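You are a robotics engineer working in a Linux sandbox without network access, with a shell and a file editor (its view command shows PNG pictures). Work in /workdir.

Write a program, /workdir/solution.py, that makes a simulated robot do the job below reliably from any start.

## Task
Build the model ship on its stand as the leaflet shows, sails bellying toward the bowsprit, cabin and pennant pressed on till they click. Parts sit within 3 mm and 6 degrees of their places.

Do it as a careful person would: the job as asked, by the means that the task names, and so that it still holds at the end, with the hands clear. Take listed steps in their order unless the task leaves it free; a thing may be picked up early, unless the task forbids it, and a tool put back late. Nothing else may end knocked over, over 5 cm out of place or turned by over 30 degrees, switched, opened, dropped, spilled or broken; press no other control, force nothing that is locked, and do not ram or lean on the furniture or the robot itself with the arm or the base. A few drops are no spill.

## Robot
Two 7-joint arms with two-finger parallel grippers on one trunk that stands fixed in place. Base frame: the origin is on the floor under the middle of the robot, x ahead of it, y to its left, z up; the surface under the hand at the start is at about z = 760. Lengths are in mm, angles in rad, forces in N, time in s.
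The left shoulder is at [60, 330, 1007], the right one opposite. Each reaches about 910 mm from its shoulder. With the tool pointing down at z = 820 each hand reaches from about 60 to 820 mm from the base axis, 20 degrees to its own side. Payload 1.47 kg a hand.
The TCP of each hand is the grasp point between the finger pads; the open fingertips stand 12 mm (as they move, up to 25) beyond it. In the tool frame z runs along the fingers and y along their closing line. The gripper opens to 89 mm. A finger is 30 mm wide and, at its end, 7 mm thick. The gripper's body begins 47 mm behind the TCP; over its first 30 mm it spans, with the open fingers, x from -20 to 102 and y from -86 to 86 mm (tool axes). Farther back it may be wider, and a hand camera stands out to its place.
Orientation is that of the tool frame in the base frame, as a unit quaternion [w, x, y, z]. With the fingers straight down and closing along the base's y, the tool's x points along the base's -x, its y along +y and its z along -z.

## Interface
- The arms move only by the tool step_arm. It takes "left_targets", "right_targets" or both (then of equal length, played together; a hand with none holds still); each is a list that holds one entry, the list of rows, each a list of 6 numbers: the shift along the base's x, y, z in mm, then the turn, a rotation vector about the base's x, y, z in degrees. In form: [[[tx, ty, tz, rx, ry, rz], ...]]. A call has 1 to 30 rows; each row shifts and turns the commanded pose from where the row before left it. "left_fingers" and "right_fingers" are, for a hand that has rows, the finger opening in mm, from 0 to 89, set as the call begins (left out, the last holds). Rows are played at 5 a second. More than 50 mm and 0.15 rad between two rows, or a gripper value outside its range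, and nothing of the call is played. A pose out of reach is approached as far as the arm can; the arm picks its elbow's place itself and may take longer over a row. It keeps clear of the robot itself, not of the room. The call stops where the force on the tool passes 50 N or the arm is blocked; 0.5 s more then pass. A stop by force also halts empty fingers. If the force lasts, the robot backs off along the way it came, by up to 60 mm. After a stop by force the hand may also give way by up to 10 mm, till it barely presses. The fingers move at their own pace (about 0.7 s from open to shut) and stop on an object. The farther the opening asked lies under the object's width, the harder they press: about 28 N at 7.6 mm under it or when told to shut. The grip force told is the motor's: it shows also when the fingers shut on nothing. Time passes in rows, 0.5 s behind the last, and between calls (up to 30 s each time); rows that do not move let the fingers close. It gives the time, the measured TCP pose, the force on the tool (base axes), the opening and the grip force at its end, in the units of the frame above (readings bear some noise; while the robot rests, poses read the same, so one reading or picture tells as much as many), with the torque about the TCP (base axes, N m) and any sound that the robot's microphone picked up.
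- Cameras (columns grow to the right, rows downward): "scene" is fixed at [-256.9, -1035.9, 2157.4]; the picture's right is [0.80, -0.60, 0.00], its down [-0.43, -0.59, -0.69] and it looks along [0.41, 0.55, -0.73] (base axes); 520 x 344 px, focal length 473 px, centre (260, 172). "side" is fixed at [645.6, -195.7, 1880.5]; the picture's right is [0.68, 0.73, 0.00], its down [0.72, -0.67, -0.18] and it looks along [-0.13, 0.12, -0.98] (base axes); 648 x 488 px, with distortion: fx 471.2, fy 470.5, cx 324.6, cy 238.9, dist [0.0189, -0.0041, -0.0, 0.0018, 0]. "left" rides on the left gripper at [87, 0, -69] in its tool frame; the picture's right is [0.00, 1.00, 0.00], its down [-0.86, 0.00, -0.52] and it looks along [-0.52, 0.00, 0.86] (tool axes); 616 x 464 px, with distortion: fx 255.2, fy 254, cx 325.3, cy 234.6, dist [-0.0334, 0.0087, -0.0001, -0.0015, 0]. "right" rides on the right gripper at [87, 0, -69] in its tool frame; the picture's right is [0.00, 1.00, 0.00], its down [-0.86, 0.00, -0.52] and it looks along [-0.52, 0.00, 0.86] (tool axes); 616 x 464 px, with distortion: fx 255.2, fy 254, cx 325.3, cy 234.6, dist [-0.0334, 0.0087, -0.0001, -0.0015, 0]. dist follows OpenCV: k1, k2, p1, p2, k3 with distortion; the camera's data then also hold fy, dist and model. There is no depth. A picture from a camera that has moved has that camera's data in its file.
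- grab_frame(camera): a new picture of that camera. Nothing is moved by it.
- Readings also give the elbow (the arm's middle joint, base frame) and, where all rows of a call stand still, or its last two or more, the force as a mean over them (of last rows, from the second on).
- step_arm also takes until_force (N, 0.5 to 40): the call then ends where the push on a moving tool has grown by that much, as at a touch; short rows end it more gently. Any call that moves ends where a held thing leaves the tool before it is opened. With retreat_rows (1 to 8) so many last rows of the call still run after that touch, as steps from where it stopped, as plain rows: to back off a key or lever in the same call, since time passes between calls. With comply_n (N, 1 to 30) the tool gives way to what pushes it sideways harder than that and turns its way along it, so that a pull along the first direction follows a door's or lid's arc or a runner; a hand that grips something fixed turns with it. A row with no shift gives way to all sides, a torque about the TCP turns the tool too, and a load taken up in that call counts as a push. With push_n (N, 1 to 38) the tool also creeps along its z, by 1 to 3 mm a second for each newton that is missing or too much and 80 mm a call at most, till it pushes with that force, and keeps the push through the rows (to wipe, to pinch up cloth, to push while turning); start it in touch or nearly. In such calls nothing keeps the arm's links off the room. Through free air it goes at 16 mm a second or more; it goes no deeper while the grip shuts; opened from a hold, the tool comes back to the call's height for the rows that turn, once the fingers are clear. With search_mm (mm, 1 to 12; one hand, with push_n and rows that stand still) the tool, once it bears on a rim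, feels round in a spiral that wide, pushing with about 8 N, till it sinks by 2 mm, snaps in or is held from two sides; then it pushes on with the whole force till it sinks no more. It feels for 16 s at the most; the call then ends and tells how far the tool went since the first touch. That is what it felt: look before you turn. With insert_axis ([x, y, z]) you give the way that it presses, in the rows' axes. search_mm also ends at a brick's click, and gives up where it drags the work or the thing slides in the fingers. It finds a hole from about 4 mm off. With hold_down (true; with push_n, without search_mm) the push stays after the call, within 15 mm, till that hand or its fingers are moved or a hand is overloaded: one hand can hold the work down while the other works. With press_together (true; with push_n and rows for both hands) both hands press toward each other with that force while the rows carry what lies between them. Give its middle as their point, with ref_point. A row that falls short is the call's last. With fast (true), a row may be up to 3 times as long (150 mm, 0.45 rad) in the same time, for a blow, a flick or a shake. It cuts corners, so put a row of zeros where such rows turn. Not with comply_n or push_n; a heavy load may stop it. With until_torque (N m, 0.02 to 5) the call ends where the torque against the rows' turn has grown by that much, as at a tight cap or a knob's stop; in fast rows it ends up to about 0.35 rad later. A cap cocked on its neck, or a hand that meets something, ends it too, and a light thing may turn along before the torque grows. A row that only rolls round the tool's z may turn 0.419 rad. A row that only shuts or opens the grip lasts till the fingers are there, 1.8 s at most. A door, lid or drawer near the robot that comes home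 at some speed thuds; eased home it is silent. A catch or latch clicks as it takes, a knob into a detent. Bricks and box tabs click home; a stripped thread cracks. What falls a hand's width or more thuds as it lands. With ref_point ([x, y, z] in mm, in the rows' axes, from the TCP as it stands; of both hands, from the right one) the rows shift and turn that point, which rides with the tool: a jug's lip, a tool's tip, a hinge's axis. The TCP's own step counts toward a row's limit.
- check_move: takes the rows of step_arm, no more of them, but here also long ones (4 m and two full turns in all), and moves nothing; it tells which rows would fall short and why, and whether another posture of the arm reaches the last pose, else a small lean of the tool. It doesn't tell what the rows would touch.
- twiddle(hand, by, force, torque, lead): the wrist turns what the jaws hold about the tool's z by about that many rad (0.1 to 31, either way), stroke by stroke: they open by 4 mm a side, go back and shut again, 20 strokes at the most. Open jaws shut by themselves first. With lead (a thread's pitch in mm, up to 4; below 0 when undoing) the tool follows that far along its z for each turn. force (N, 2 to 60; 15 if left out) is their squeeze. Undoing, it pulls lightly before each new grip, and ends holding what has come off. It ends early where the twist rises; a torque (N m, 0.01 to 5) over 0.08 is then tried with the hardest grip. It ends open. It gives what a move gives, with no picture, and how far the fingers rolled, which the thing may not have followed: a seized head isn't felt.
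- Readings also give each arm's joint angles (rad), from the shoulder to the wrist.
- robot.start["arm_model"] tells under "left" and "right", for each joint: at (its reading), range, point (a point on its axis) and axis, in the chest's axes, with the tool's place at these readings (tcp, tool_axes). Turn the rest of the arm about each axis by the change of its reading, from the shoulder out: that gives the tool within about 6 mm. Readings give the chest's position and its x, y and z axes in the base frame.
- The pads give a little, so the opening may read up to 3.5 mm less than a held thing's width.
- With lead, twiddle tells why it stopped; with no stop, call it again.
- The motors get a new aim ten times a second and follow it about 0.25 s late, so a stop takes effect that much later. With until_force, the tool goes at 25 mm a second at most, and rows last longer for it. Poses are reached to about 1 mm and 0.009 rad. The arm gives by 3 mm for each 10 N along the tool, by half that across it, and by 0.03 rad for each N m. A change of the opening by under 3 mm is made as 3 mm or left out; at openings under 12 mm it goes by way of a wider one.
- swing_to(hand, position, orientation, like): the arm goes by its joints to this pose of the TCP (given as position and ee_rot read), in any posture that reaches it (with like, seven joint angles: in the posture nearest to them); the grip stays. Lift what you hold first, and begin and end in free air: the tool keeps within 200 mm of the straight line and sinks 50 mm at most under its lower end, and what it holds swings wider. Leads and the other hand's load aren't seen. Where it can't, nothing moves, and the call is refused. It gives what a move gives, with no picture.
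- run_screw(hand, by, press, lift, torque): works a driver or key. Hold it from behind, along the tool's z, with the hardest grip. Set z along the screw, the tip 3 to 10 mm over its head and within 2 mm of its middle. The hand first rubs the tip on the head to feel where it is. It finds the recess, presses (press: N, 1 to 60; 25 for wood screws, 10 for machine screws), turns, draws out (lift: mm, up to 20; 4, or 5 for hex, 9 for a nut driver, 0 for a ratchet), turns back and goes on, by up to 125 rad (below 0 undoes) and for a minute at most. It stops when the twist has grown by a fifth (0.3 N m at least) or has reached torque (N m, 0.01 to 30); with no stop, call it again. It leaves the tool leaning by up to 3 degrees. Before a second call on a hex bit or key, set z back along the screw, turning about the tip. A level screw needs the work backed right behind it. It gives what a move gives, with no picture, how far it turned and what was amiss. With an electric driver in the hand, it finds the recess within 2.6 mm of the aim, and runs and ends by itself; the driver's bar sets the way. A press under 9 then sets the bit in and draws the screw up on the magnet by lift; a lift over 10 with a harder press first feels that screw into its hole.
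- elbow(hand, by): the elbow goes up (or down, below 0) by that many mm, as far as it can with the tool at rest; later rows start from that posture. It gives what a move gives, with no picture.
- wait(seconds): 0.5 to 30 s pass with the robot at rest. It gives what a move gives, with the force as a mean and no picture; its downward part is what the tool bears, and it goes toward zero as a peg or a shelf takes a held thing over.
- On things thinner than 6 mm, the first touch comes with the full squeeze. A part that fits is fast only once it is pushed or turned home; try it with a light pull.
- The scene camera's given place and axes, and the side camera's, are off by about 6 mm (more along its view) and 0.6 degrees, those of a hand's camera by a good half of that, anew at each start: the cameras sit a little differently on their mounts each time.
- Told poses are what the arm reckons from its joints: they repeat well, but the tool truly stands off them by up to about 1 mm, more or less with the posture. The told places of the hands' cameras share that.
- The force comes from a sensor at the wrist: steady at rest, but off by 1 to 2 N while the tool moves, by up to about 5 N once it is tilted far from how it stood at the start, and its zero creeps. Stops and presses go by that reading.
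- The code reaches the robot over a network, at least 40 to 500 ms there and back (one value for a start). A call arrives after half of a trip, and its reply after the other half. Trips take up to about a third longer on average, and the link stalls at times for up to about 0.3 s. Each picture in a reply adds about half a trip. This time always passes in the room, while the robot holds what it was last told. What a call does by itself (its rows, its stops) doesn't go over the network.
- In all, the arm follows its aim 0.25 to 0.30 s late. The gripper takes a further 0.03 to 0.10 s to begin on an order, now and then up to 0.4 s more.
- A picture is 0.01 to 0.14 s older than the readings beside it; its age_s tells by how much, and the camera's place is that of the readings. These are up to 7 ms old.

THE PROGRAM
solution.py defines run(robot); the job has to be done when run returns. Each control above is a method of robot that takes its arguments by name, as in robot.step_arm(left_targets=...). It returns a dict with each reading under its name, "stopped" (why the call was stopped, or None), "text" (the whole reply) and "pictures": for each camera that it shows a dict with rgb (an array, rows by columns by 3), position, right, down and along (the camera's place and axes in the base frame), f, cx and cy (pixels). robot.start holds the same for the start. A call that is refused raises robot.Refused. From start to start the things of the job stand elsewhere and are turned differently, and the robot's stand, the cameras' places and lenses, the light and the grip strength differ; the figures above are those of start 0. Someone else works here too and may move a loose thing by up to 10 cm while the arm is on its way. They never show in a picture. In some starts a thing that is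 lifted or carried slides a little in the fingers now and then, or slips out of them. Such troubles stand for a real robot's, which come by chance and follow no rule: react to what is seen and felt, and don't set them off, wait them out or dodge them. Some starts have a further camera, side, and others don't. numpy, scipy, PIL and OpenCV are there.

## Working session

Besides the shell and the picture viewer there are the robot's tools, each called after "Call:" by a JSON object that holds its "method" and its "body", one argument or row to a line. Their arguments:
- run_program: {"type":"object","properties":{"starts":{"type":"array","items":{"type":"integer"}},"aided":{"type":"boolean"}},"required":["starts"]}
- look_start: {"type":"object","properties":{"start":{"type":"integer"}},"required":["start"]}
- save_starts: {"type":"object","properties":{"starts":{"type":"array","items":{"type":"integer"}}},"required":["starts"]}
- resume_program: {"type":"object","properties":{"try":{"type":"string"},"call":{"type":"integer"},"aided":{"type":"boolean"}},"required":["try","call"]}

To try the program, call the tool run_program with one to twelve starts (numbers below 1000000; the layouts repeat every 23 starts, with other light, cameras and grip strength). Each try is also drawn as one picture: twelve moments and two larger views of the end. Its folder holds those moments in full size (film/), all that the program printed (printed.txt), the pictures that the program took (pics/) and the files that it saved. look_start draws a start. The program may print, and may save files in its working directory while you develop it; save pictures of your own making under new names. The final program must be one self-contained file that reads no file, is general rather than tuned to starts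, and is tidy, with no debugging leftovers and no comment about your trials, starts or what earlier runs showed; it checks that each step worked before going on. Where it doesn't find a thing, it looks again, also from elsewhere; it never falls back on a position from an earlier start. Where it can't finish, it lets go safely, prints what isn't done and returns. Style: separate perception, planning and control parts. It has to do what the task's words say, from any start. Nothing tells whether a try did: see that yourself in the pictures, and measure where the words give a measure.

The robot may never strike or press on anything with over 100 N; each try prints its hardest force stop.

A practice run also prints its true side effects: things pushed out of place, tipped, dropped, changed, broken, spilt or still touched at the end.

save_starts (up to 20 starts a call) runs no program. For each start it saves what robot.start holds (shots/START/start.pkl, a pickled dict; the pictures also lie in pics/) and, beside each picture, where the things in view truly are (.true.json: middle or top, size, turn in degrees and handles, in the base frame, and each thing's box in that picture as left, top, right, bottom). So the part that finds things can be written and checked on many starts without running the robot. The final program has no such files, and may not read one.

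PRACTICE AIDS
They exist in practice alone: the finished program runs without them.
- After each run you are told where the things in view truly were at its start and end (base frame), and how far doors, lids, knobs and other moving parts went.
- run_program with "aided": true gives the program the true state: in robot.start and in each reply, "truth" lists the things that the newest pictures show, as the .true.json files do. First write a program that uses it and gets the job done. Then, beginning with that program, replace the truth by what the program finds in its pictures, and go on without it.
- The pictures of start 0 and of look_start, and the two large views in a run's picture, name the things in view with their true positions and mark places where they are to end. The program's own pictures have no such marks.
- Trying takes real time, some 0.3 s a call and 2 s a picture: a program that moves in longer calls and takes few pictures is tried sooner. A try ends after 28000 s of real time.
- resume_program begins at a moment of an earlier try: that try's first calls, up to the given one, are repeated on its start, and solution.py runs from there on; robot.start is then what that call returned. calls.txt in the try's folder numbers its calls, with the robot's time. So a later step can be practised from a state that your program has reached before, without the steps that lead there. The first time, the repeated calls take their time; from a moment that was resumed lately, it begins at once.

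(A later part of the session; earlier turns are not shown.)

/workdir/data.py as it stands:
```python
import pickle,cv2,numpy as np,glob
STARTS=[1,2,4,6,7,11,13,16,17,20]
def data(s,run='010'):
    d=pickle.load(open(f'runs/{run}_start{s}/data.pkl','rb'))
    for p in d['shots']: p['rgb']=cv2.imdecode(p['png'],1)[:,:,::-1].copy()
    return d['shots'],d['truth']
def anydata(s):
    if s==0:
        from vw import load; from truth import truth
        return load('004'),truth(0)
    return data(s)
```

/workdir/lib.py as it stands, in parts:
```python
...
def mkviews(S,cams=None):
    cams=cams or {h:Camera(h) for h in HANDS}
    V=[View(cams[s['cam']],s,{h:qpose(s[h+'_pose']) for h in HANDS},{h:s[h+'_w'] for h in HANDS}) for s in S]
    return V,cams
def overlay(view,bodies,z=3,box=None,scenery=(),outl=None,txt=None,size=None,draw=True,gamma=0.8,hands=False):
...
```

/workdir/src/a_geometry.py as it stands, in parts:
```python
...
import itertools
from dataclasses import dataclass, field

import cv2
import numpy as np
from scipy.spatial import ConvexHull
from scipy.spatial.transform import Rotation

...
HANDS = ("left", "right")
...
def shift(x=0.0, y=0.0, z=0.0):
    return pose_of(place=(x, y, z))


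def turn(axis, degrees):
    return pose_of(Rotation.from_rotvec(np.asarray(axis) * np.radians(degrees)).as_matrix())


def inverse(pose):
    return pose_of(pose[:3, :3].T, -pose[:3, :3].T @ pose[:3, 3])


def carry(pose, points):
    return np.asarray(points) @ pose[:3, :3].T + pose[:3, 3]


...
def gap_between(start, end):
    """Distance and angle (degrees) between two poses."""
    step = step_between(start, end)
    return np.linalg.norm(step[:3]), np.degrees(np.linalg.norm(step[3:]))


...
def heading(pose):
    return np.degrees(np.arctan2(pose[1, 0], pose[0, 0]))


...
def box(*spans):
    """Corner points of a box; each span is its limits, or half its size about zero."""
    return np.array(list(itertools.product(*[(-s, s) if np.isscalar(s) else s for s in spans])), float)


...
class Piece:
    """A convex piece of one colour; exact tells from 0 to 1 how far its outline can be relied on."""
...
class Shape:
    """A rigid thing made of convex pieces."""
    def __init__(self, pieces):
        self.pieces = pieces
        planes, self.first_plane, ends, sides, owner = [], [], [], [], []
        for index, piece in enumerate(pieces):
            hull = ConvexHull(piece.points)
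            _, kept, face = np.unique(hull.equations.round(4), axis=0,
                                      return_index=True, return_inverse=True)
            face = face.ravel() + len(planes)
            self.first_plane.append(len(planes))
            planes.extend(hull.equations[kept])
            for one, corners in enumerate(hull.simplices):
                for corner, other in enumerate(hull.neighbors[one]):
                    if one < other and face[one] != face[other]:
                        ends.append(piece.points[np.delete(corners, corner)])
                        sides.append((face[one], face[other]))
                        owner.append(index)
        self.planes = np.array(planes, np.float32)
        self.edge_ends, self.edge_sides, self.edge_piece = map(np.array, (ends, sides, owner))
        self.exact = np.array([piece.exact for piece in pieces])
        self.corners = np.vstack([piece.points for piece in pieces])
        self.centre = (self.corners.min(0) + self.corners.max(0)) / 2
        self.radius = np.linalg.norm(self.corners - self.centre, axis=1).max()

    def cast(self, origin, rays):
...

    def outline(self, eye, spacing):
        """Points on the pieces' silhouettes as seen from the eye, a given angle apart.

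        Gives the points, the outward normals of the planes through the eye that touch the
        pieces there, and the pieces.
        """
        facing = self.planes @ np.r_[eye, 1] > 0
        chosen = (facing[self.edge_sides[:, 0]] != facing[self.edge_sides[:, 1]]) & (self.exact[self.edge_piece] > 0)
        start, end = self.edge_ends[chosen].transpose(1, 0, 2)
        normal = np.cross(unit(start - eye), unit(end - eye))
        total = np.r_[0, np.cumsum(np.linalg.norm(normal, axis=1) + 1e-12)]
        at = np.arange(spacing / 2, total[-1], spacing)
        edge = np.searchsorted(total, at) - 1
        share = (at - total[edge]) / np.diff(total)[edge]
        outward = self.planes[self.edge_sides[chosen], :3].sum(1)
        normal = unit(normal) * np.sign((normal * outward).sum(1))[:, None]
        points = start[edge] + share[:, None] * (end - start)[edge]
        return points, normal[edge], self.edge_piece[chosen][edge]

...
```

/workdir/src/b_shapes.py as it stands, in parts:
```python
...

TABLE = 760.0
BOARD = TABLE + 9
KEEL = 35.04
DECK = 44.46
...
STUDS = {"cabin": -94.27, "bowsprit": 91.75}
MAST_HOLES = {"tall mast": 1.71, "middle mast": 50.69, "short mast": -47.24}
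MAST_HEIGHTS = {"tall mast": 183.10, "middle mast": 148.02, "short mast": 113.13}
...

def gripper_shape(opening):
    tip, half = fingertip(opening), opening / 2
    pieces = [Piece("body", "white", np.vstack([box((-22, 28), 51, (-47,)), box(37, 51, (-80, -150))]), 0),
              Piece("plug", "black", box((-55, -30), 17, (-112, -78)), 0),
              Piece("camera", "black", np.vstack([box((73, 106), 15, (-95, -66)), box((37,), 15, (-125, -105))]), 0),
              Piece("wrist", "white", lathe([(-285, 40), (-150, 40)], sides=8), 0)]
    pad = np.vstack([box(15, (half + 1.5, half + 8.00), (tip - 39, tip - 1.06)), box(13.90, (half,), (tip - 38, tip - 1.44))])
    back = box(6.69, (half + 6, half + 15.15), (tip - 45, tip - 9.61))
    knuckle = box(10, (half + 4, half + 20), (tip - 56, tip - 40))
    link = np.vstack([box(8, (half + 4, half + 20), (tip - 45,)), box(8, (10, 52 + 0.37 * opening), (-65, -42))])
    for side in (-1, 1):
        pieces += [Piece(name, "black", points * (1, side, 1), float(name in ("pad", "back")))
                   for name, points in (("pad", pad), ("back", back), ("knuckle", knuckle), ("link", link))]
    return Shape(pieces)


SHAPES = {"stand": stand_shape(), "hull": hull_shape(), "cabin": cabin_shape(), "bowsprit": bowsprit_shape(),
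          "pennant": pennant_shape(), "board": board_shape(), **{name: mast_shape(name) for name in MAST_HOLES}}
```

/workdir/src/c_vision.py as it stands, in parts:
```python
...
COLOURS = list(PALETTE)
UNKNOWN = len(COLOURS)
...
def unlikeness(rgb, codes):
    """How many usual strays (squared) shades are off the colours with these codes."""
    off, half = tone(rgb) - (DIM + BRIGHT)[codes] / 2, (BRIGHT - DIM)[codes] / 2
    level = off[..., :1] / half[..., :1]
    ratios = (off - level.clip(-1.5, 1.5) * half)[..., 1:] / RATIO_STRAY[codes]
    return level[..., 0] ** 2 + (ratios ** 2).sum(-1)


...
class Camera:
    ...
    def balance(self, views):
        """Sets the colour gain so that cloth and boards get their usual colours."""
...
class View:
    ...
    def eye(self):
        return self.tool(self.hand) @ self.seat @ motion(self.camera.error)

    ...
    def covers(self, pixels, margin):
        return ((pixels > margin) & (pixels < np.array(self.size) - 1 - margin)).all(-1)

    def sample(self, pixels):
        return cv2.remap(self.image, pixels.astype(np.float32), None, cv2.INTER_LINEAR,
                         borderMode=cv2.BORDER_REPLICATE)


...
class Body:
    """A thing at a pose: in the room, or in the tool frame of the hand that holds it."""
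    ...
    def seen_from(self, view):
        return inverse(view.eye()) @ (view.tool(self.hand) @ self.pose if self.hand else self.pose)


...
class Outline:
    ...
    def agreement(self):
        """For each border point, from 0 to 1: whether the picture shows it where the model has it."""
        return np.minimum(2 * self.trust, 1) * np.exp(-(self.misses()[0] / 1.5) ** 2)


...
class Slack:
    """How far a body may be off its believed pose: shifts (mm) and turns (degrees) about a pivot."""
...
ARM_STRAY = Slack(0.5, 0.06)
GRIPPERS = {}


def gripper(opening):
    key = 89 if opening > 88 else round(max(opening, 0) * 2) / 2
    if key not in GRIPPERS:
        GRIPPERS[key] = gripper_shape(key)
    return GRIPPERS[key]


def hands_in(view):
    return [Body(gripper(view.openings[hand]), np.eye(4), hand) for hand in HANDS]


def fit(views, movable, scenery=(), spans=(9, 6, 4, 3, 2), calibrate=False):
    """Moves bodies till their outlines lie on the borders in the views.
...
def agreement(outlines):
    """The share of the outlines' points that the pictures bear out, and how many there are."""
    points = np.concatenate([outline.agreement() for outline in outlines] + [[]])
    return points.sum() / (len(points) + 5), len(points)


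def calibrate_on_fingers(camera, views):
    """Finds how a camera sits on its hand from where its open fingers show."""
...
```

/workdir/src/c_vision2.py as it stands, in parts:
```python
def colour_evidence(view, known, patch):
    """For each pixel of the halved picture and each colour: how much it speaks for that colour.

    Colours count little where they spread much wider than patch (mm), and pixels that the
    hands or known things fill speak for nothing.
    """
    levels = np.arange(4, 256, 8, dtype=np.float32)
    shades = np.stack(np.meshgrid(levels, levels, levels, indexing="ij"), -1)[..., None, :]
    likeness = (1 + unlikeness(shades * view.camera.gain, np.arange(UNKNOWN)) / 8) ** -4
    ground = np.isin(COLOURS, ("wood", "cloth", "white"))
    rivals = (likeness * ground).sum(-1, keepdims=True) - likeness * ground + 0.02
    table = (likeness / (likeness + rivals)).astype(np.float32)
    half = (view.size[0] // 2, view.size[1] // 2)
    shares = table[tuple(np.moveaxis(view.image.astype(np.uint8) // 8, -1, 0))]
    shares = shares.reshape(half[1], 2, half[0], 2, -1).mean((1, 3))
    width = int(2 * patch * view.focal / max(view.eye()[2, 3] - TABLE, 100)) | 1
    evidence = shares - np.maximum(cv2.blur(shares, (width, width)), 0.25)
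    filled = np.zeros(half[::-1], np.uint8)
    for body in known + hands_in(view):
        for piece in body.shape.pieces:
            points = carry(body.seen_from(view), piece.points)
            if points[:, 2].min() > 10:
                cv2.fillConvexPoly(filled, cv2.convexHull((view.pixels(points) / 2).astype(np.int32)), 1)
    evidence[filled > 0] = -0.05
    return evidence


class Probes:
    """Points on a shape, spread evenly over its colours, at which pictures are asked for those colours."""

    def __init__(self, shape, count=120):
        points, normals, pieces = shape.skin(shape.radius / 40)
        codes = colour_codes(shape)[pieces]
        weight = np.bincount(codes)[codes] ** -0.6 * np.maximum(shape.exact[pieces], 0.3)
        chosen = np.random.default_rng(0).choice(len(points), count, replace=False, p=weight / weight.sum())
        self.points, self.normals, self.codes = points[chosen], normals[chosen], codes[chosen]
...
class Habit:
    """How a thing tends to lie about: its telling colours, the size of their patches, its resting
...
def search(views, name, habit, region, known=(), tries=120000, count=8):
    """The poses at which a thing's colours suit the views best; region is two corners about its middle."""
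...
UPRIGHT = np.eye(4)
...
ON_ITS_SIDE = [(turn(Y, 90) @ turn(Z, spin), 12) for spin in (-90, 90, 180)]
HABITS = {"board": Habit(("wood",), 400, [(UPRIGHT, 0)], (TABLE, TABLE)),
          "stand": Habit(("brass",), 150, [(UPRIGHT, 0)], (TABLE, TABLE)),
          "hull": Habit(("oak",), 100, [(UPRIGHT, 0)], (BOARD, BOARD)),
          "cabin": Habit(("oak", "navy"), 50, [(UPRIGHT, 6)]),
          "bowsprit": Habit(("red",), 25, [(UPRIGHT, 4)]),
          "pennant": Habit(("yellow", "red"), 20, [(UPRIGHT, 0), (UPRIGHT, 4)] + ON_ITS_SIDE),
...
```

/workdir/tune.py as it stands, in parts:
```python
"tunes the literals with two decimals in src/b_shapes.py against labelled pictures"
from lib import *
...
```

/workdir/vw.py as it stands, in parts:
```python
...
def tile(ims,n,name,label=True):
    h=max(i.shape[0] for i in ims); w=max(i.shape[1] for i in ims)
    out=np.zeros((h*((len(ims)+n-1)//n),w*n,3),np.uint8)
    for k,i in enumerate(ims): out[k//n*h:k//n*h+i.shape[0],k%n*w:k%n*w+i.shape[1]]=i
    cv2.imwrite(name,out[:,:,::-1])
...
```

View /workdir/v/a.png

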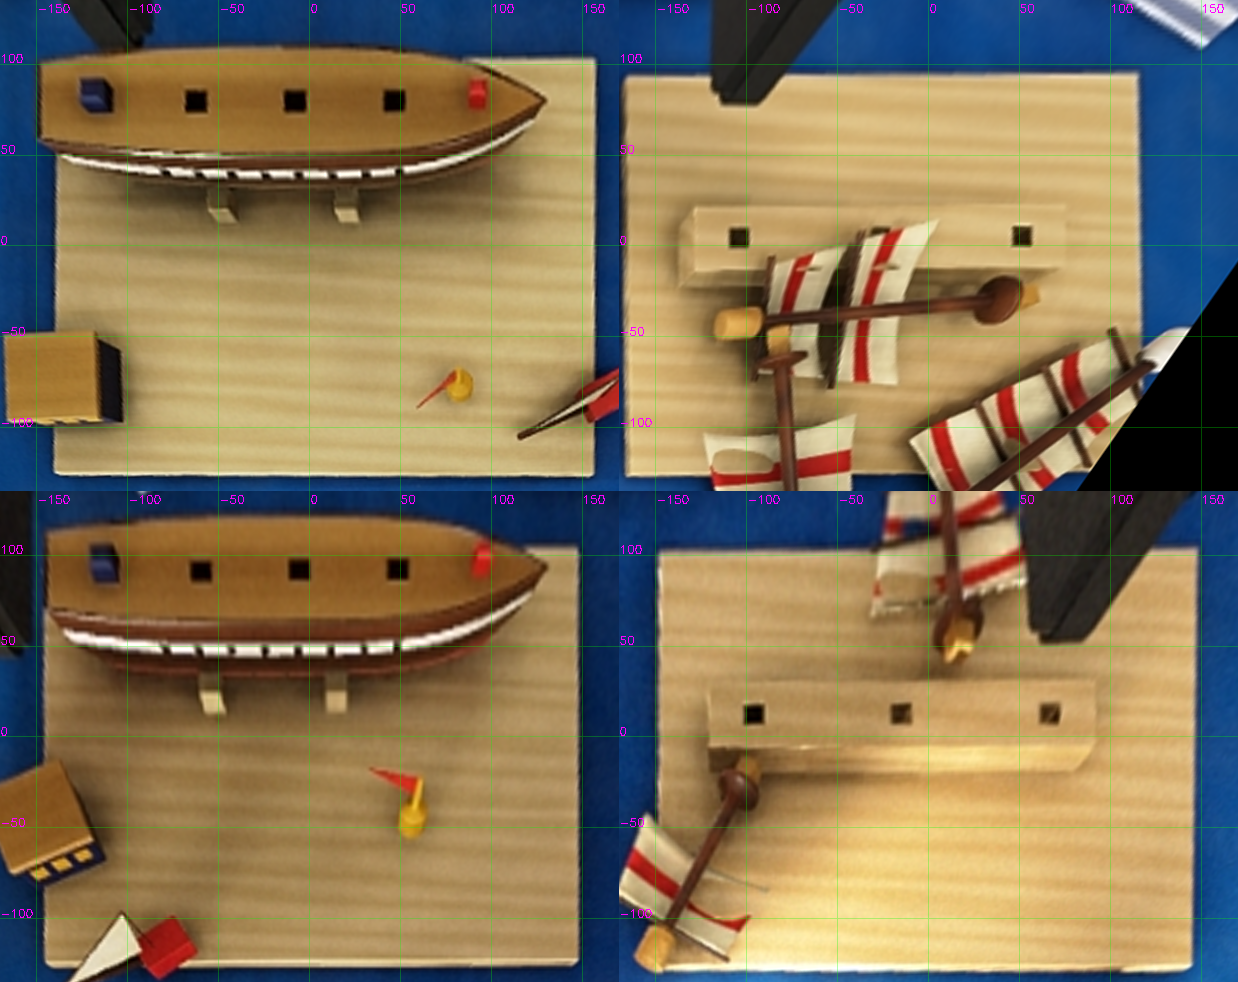

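```bash
cd /workdir; python3 - <<'E'
import re
p='src/a_geometry.py'; s=open(p).read()
s=s.replace("from dataclasses import dataclass, field\n","from dataclasses import dataclass, field, replace\nfrom functools import cached_property, lru_cache\n")
s=s.replace("from scipy.spatial import ConvexHull\n","from scipy.sparse.csgraph import shortest_path\nfrom scipy.spatial import ConvexHull\n")
s=s.replace('''    def outline(self, eye, spacing):''','''    @cached_property
    def wire(self):
        """Points along all edges."""
        spacing = max(2.0, self.radius / 45)
        points = np.vstack([np.linspace(start, end, int(np.linalg.norm(end - start) / spacing) + 2)
                            for start, end in self.edge_ends])
        thinned = np.unique((points / spacing).round(), axis=0, return_index=True)[1]
        return np.vstack([points[thinned], self.corners[ConvexHull(self.corners).vertices]])

    def nearest(self, points, limit):
        """How near the points come to the thing, as far as that is under the limit."""
        points = points[(np.abs(points - self.centre) < self.half_size + limit).all(1)].astype(np.float32)
        outside = np.maximum(np.abs(points[:, None] - self.piece_centres) - self.piece_halves, 0)
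        boxed = np.sqrt((outside ** 2).sum(-1))
        near = (boxed < limit).any(1)
        if not near.any():
            return limit
        height = np.maximum.reduceat(points[near] @ self.planes[:, :3].T + self.planes[:, 3], self.first_plane, axis=1)
        return min(np.where(height > 0, np.maximum(height, boxed[near]), height).min(), limit)

    def outline(self, eye, spacing):''')
s=s.replace('''        self.radius = np.linalg.norm(self.corners - self.centre, axis=1).max()
''','''        self.half_size = self.corners.max(0) - self.centre
        self.radius = np.linalg.norm(self.corners - self.centre, axis=1).max()
        low, high = (np.array([end(piece.points, 0) for piece in pieces], np.float32) for end in (np.min, np.max))
        self.piece_centres, self.piece_halves = (low + high) / 2, (high - low) / 2
''')
open(p,'w').write(s)

p='src/b_shapes.py'; s=open(p).read()
s+='''

# The parts in the leaflet's order: what each one goes onto, its pose there, and how deep it engages.
ORDER = ("stand", "hull", "cabin", "bowsprit", "tall mast", "short mast", "middle mast", "pennant")
BASES = {**dict.fromkeys(ORDER[2:], "hull"), "hull": "stand", "pennant": "tall mast"}
SEATS = {"hull": shift(z=KEEL), "pennant": shift(z=MAST_HEIGHTS["tall mast"]),
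         **{name: shift(x, 0, DECK) for name, x in {**STUDS, **MAST_HOLES}.items()}}
DEPTHS = {"stand": 0.0, "hull": 13.2, "cabin": 8.2, "bowsprit": 9.5, "pennant": 9.9, **dict.fromkeys(MAST_HOLES, 16.9)}
CLICKING = ("cabin", "pennant")


def place_on_stand(name):
    return place_on_stand(BASES[name]) @ SEATS[name] if name in BASES else np.eye(4)
'''
open(p,'w').write(s)

p='src/c_vision.py'; s=open(p).read()
s=s.replace('''GRIPPERS = {}


def gripper(opening):
    key = 89 if opening > 88 else round(max(opening, 0) * 2) / 2
    if key not in GRIPPERS:
        GRIPPERS[key] = gripper_shape(key)
    return GRIPPERS[key]
''','''

def gripper(opening):
    return gripper_shape(OPEN if opening > OPEN - 1 else round(max(opening, 0) * 2) / 2)
''')
open(p,'w').write(s)
p='src/b_shapes.py'; s=open(p).read()
s=s.replace("def gripper_shape(opening):","@lru_cache(maxsize=None)\ndef gripper_shape(opening):").replace("TABLE = 760.0\n","OPEN = 89.0\nTABLE = 760.0\n")
open(p,'w').write(s)

p='src/c_vision2.py'; s=open(p).read()
old=s[s.index("    filled = np.zeros(half[::-1], np.uint8)"):s.index("class Probes:")]
new='''    filled = np.zeros((UNKNOWN + 1,) + half[::-1], np.uint8)
    for body in known + hands_in(view):
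        for piece in body.shape.pieces:
            points = carry(body.seen_from(view), piece.points)
            if points[:, 2].min() > 10:
                layer = filled[UNKNOWN if body.hand else COLOURS.index(piece.colour)]
                cv2.fillConvexPoly(layer, cv2.convexHull((view.pixels(points) / 2).astype(np.int32)), 1)
    explained = (np.moveaxis(filled[:UNKNOWN], 0, -1) * shares).max(-1) > 0.3
    evidence[explained | (filled[UNKNOWN] > 0)] = -0.05
    return evidence


'''
s=s.replace(old,new)
s=s.replace('''    Colours count little where they spread much wider than patch (mm), and pixels that the
    hands or known things fill speak for nothing.''','''    Colours count little where they spread much wider than patch (mm), and pixels that the
    hands or known things account for speak for nothing.''')
s=s.replace('''HABITS = {"board": Habit(("wood",), 400, [(UPRIGHT, 0)], (TABLE, TABLE)),
          "stand"''','''HABITS = {"stand"''')
open(p,'w').write(s)
E
cat > src/c_vision3.py <<'E'


def seeing(views, body):
    return [view for view in views if view.covers(view.pixels(carry(body.seen_from(view), body.shape.centre)), 0)]


def identify(views, name, habit, region, known):
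    """The body that shows best as this part in the views, and how well its outline agrees with them."""
    level = not any(wobble for _, wobble in habit.rests)
    slack = Slack((6, 6, 1), (0.2, 0.2, 6)) if level else Slack(6, 10)
    best = (0.0, None, 0.0)
    for pose, _ in search(views, name, habit, region, known):
        body = Body(SHAPES[name], pose)
        share, count = agreement(fit(seeing(views, body), {body: slack}, known, spans=(6, 4, 3, 2)))
        if share * count ** 0.3 > best[0]:
            best = (share * count ** 0.3, body, share)
    return best[1:]


def ground_map(views, colour, xs, ys, height):
    """For a grid on a level plane: the best evidence of any view that it has this colour there."""
    spots = box(xs, ys, (height,))
    ground = [COLOURS.index(name) for name in (colour, "cloth", "wood", "white")]
    found = np.zeros(len(spots), bool)
    for view in views:
        points = carry(inverse(view.eye()), spots)
        pixels = view.pixels(points)
        shades = view.sample(pixels.reshape(len(xs), len(ys), 2)).reshape(-1, 1, 3) * view.camera.gain
        off = unlikeness(shades, ground)
        found |= view.covers(pixels, 5) & (points[:, 2] > 0) & (off[:, 0] <= off.min(1)) & (off[:, 0] < 25)
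    return found.reshape(len(xs), len(ys))


def find_boards(views):
    """The two parts boards, the left one first."""
    grid, shape = 5, SHAPES["board"]
    xs, ys = np.arange(250, 900, grid), np.arange(-750, 700, grid)
    wood, cloth = ground_map(views, "wood", xs, ys, BOARD), ground_map(views, "cloth", xs, ys, TABLE)
    size = (shape.half_size[:2] * 2 / grid).astype(int)
    inside, around = (cv2.boxFilter(np.float32(wood) - cloth, -1, tuple(size + rim), normalize=False,
                                    borderType=cv2.BORDER_CONSTANT) for rim in (0, 8))
    score, boards = 2 * inside - around, []
    for side in (1, -1):
        row, column = np.unravel_index(np.argmax(np.where(side * ys > 50, score, -np.inf)), score.shape)
        board = Body(shape, shift(xs[row], ys[column], TABLE) @ turn(Z, -90))
        fit(views, {board: Slack((15, 15, 0.1), (0.01, 0.01, 6))}, spans=(18, 12, 6, 3))
        boards.append(board)
    return boards


def find_leaflet(views, boards):
    """How far ahead the leaflet's foot is: where the cloth ends behind the gap between the boards."""
    x, y = np.mean([board.pose[:2, 3] for board in boards], 0)
    xs = np.arange(x + 110, x + 330, 2)
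    cloth = ground_map(views, "cloth", xs, np.arange(y - 190, y + 160, 5), TABLE).mean(1) > 0.15
    return xs[np.argmax(np.convolve(~cloth, np.ones(25), "valid"))]


def obstacle(*clouds):
    return Shape([Piece("obstacle", "white", cloud, 0) for cloud in clouds])


CHOCKS = obstacle(box((-55, 28), (8, 112), (0, 23)))
RACK = obstacle(box((-130, 90), (-12, 32), (0, 29)))
TABLE_TOP = obstacle(box((250, 1300), 1200, (TABLE - 200, TABLE)))
# The leaflet leans back from its foot; the party things stand beside and behind it.
BACKDROP = obstacle(np.vstack([box((0, 600), 1200, (TABLE,)), box((135, 600), 1200, (TABLE + 265,))]),
                    box((135, 600), 1200, (TABLE, 1800)))


class Scene:
    """What is believed about the room."""

    def __init__(self):
        self.parts, self.built, self.boards = {}, [], []
        self.fixtures = [Body(TABLE_TOP, np.eye(4))]
        self.back = 0.0

    def furnish(self, views):
        self.boards = find_boards(views)
        self.back = find_leaflet(views, self.boards)
        self.fixtures += self.boards + [Body(CHOCKS, self.boards[0].pose), Body(RACK, self.boards[1].pose),
                                        Body(BACKDROP, shift(self.back))]

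    def front(self):
        """How near to the robot the table is known to reach."""
        return min(carry(board.pose, board.shape.corners)[:, 0].min() for board in self.boards)

    def others(self, *names):
        return [body for name, body in self.parts.items() if name not in names]

    def resting(self, *but):
        return [body for body in self.others(*but) if not body.hand]

    def load(self, hand):
        """The name of the part that a hand holds, if any."""
        return next((name for name, body in self.parts.items() if body.hand == hand), None)

    def seat(self, name):
        return self.parts[BASES[name]].pose @ SEATS[name]
E
cat > t8.py <<'E'
from lib import *
from data import *
from multiprocessing import Pool
region=((330,-750),(850,600))
def one(s):
    S,T=data(s); V,C=mkviews(S); L=pickle.load(open(f'v/label{s}.pkl','rb')); out=''
    SV=[v for v,x in zip(V,S) if x['tag']=='survey']
    for h in HANDS:
        vs=[v for v in SV if v.hand==h]; C[h].balance(vs); calibrate_on_fingers(C[h],vs)
    t=time.time(); sc=Scene(); sc.furnish(SV)
    for b,n in zip(sc.boards,('boardA','boardB')):
        if n in T: out+=' %s %s %.1f'%(n,(b.pose[:2,3]-T[n]['centre'][:2]).round(0),heading(b.pose)-T[n]['yaw'])
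    out+=' back-A %.0f %.1fs '%(sc.back-sc.boards[0].pose[0,3],time.time()-t); known=[]
    for n in('stand','hull','tall mast','middle mast','short mast','cabin','bowsprit','pennant'):
        b,q=identify(SV,n,HABITS[n],region,known); known.append(b)
        d,a=gap_between(b.pose@shift(*b.shape.centre),L['poses'][n]@shift(*b.shape.centre))
        out+=' | %s %.2f'%(n[:2],q)+(' BAD %.0f/%.0f'%(d,a) if d>5 or (min(a,180-a) if n=='cabin' else a)>10 else '')
    return str(s)+out+' %.0fs'%(time.time()-t)
if __name__=='__main__':
    for o in Pool(2).map(one,STARTS): print(o)
E
export OMP_NUM_THREADS=1 OPENBLAS_NUM_THREADS=1; python3 t8.py
```

```text
1 boardA [ 1. -0.] -0.1 boardB [ 1. -1.] 0.8 back-A 167 0.4s  | st 0.84 | hu 0.62 | ta 0.75 | mi 0.53 BAD 2/17 | sh 0.77 | ca 0.63 | bo 0.64 | pe 0.59 17s
2 boardA [-1. -1.] -0.0 boardB [-1. -2.] 0.5 back-A 194 0.4s  | st 0.83 | hu 0.87 | ta 0.73 | mi 0.83 | sh 0.83 | ca 0.63 | bo 0.64 | pe 0.42 BAD 3/10 16s
4 boardA [ 1. -0.] 0.1 boardB [-3. -4.] -0.5 back-A 173 0.4s  | st 0.84 | hu 0.68 | ta 0.75 | mi 0.78 | sh 0.78 | ca 0.65 | bo 0.62 | pe 0.57 17s
6 boardA [0. 1.] 0.7 boardB [-2. -1.] 0.2 back-A 185 0.4s  | st 0.83 | hu 0.77 | ta 0.77 | mi 0.78 | sh 0.42 BAD 28/178 | ca 0.57 | bo 0.62 | pe 0.54 16s
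7 boardA [ 1. -2.] 0.2 boardB [-1.  0.] 0.4 back-A 172 0.4s  | st 0.87 | hu 0.81 | ta 0.85 | mi 0.80 | sh 0.80 | ca 0.72 | bo 0.66 | pe 0.52 17s
11 boardA [ 0. -0.] -0.1 boardB [-1. -0.] 0.1 back-A 167 0.4s  | st 0.81 | hu 0.73 | ta 0.79 | mi 0.78 | sh 0.83 | ca 0.53 | bo 0.54 | pe 0.54 17s
13 boardA [0. 1.] 0.0 boardB [ 4. -4.] -0.3 back-A 175 0.4s  | st 0.56 | hu 0.79 | ta 0.80 BAD 15/180 | mi 0.71 | sh 0.60 | ca 0.67 | bo 0.64 | pe 0.58 19s
16 boardA [2. 1.] -0.1 boardB [-0.  0.] -0.1 back-A 168 0.4s  | st 0.84 | hu 0.68 | ta 0.77 | mi 0.71 | sh 0.75 | ca 0.62 | bo 0.49 | pe 0.43 18s
17 boardA [-2. -2.] 0.1 boardB [-4. -0.] 0.0 back-A 176 0.4s  | st 0.88 | hu 0.79 | ta 0.75 | mi 0.79 | sh 0.76 | ca 0.72 | bo 0.69 | pe 0.57 BAD 7/24 17s
20 boardA [-1.  0.] -0.2 boardB [-3. -1.] -0.6 back-A 183 0.4s  | st 0.86 | hu 0.69 | ta 0.70 | mi 0.79 | sh 0.77 | ca 0.63 | bo 0.64 | pe 0.56 15s
```

```bash
cd /workdir; cat > t9.py <<'E'
from lib import *
from data import *
region=((330,-750),(850,600)); ims=[]
for s,name,idx in((13,'tall mast',(12,15,18)),(6,'short mast',(12,13,22))):
    S,T=data(s); V,C=mkviews(S); L=pickle.load(open(f'v/label{s}.pkl','rb')); out=''
    SV=[v for v,x in zip(V,S) if x['tag']=='survey']
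    for h in HANDS:
        vs=[v for v in SV if v.hand==h]; C[h].balance(vs); calibrate_on_fingers(C[h],vs)
    known=[]
    for n in('stand','hull','tall mast','middle mast','short mast'):
        b,q=identify(SV,n,HABITS[n],region,known); known.append(b)
        if n==name: break
    for i in idx: ims.append(overlay(V[i],[b],size=(420,330),scenery=known[:-1],txt=i))
tile(ims,3,'v/a.png')
E
export OMP_NUM_THREADS=1 OPENBLAS_NUM_THREADS=1; python3 t9.py
```

```text
(no output)
```

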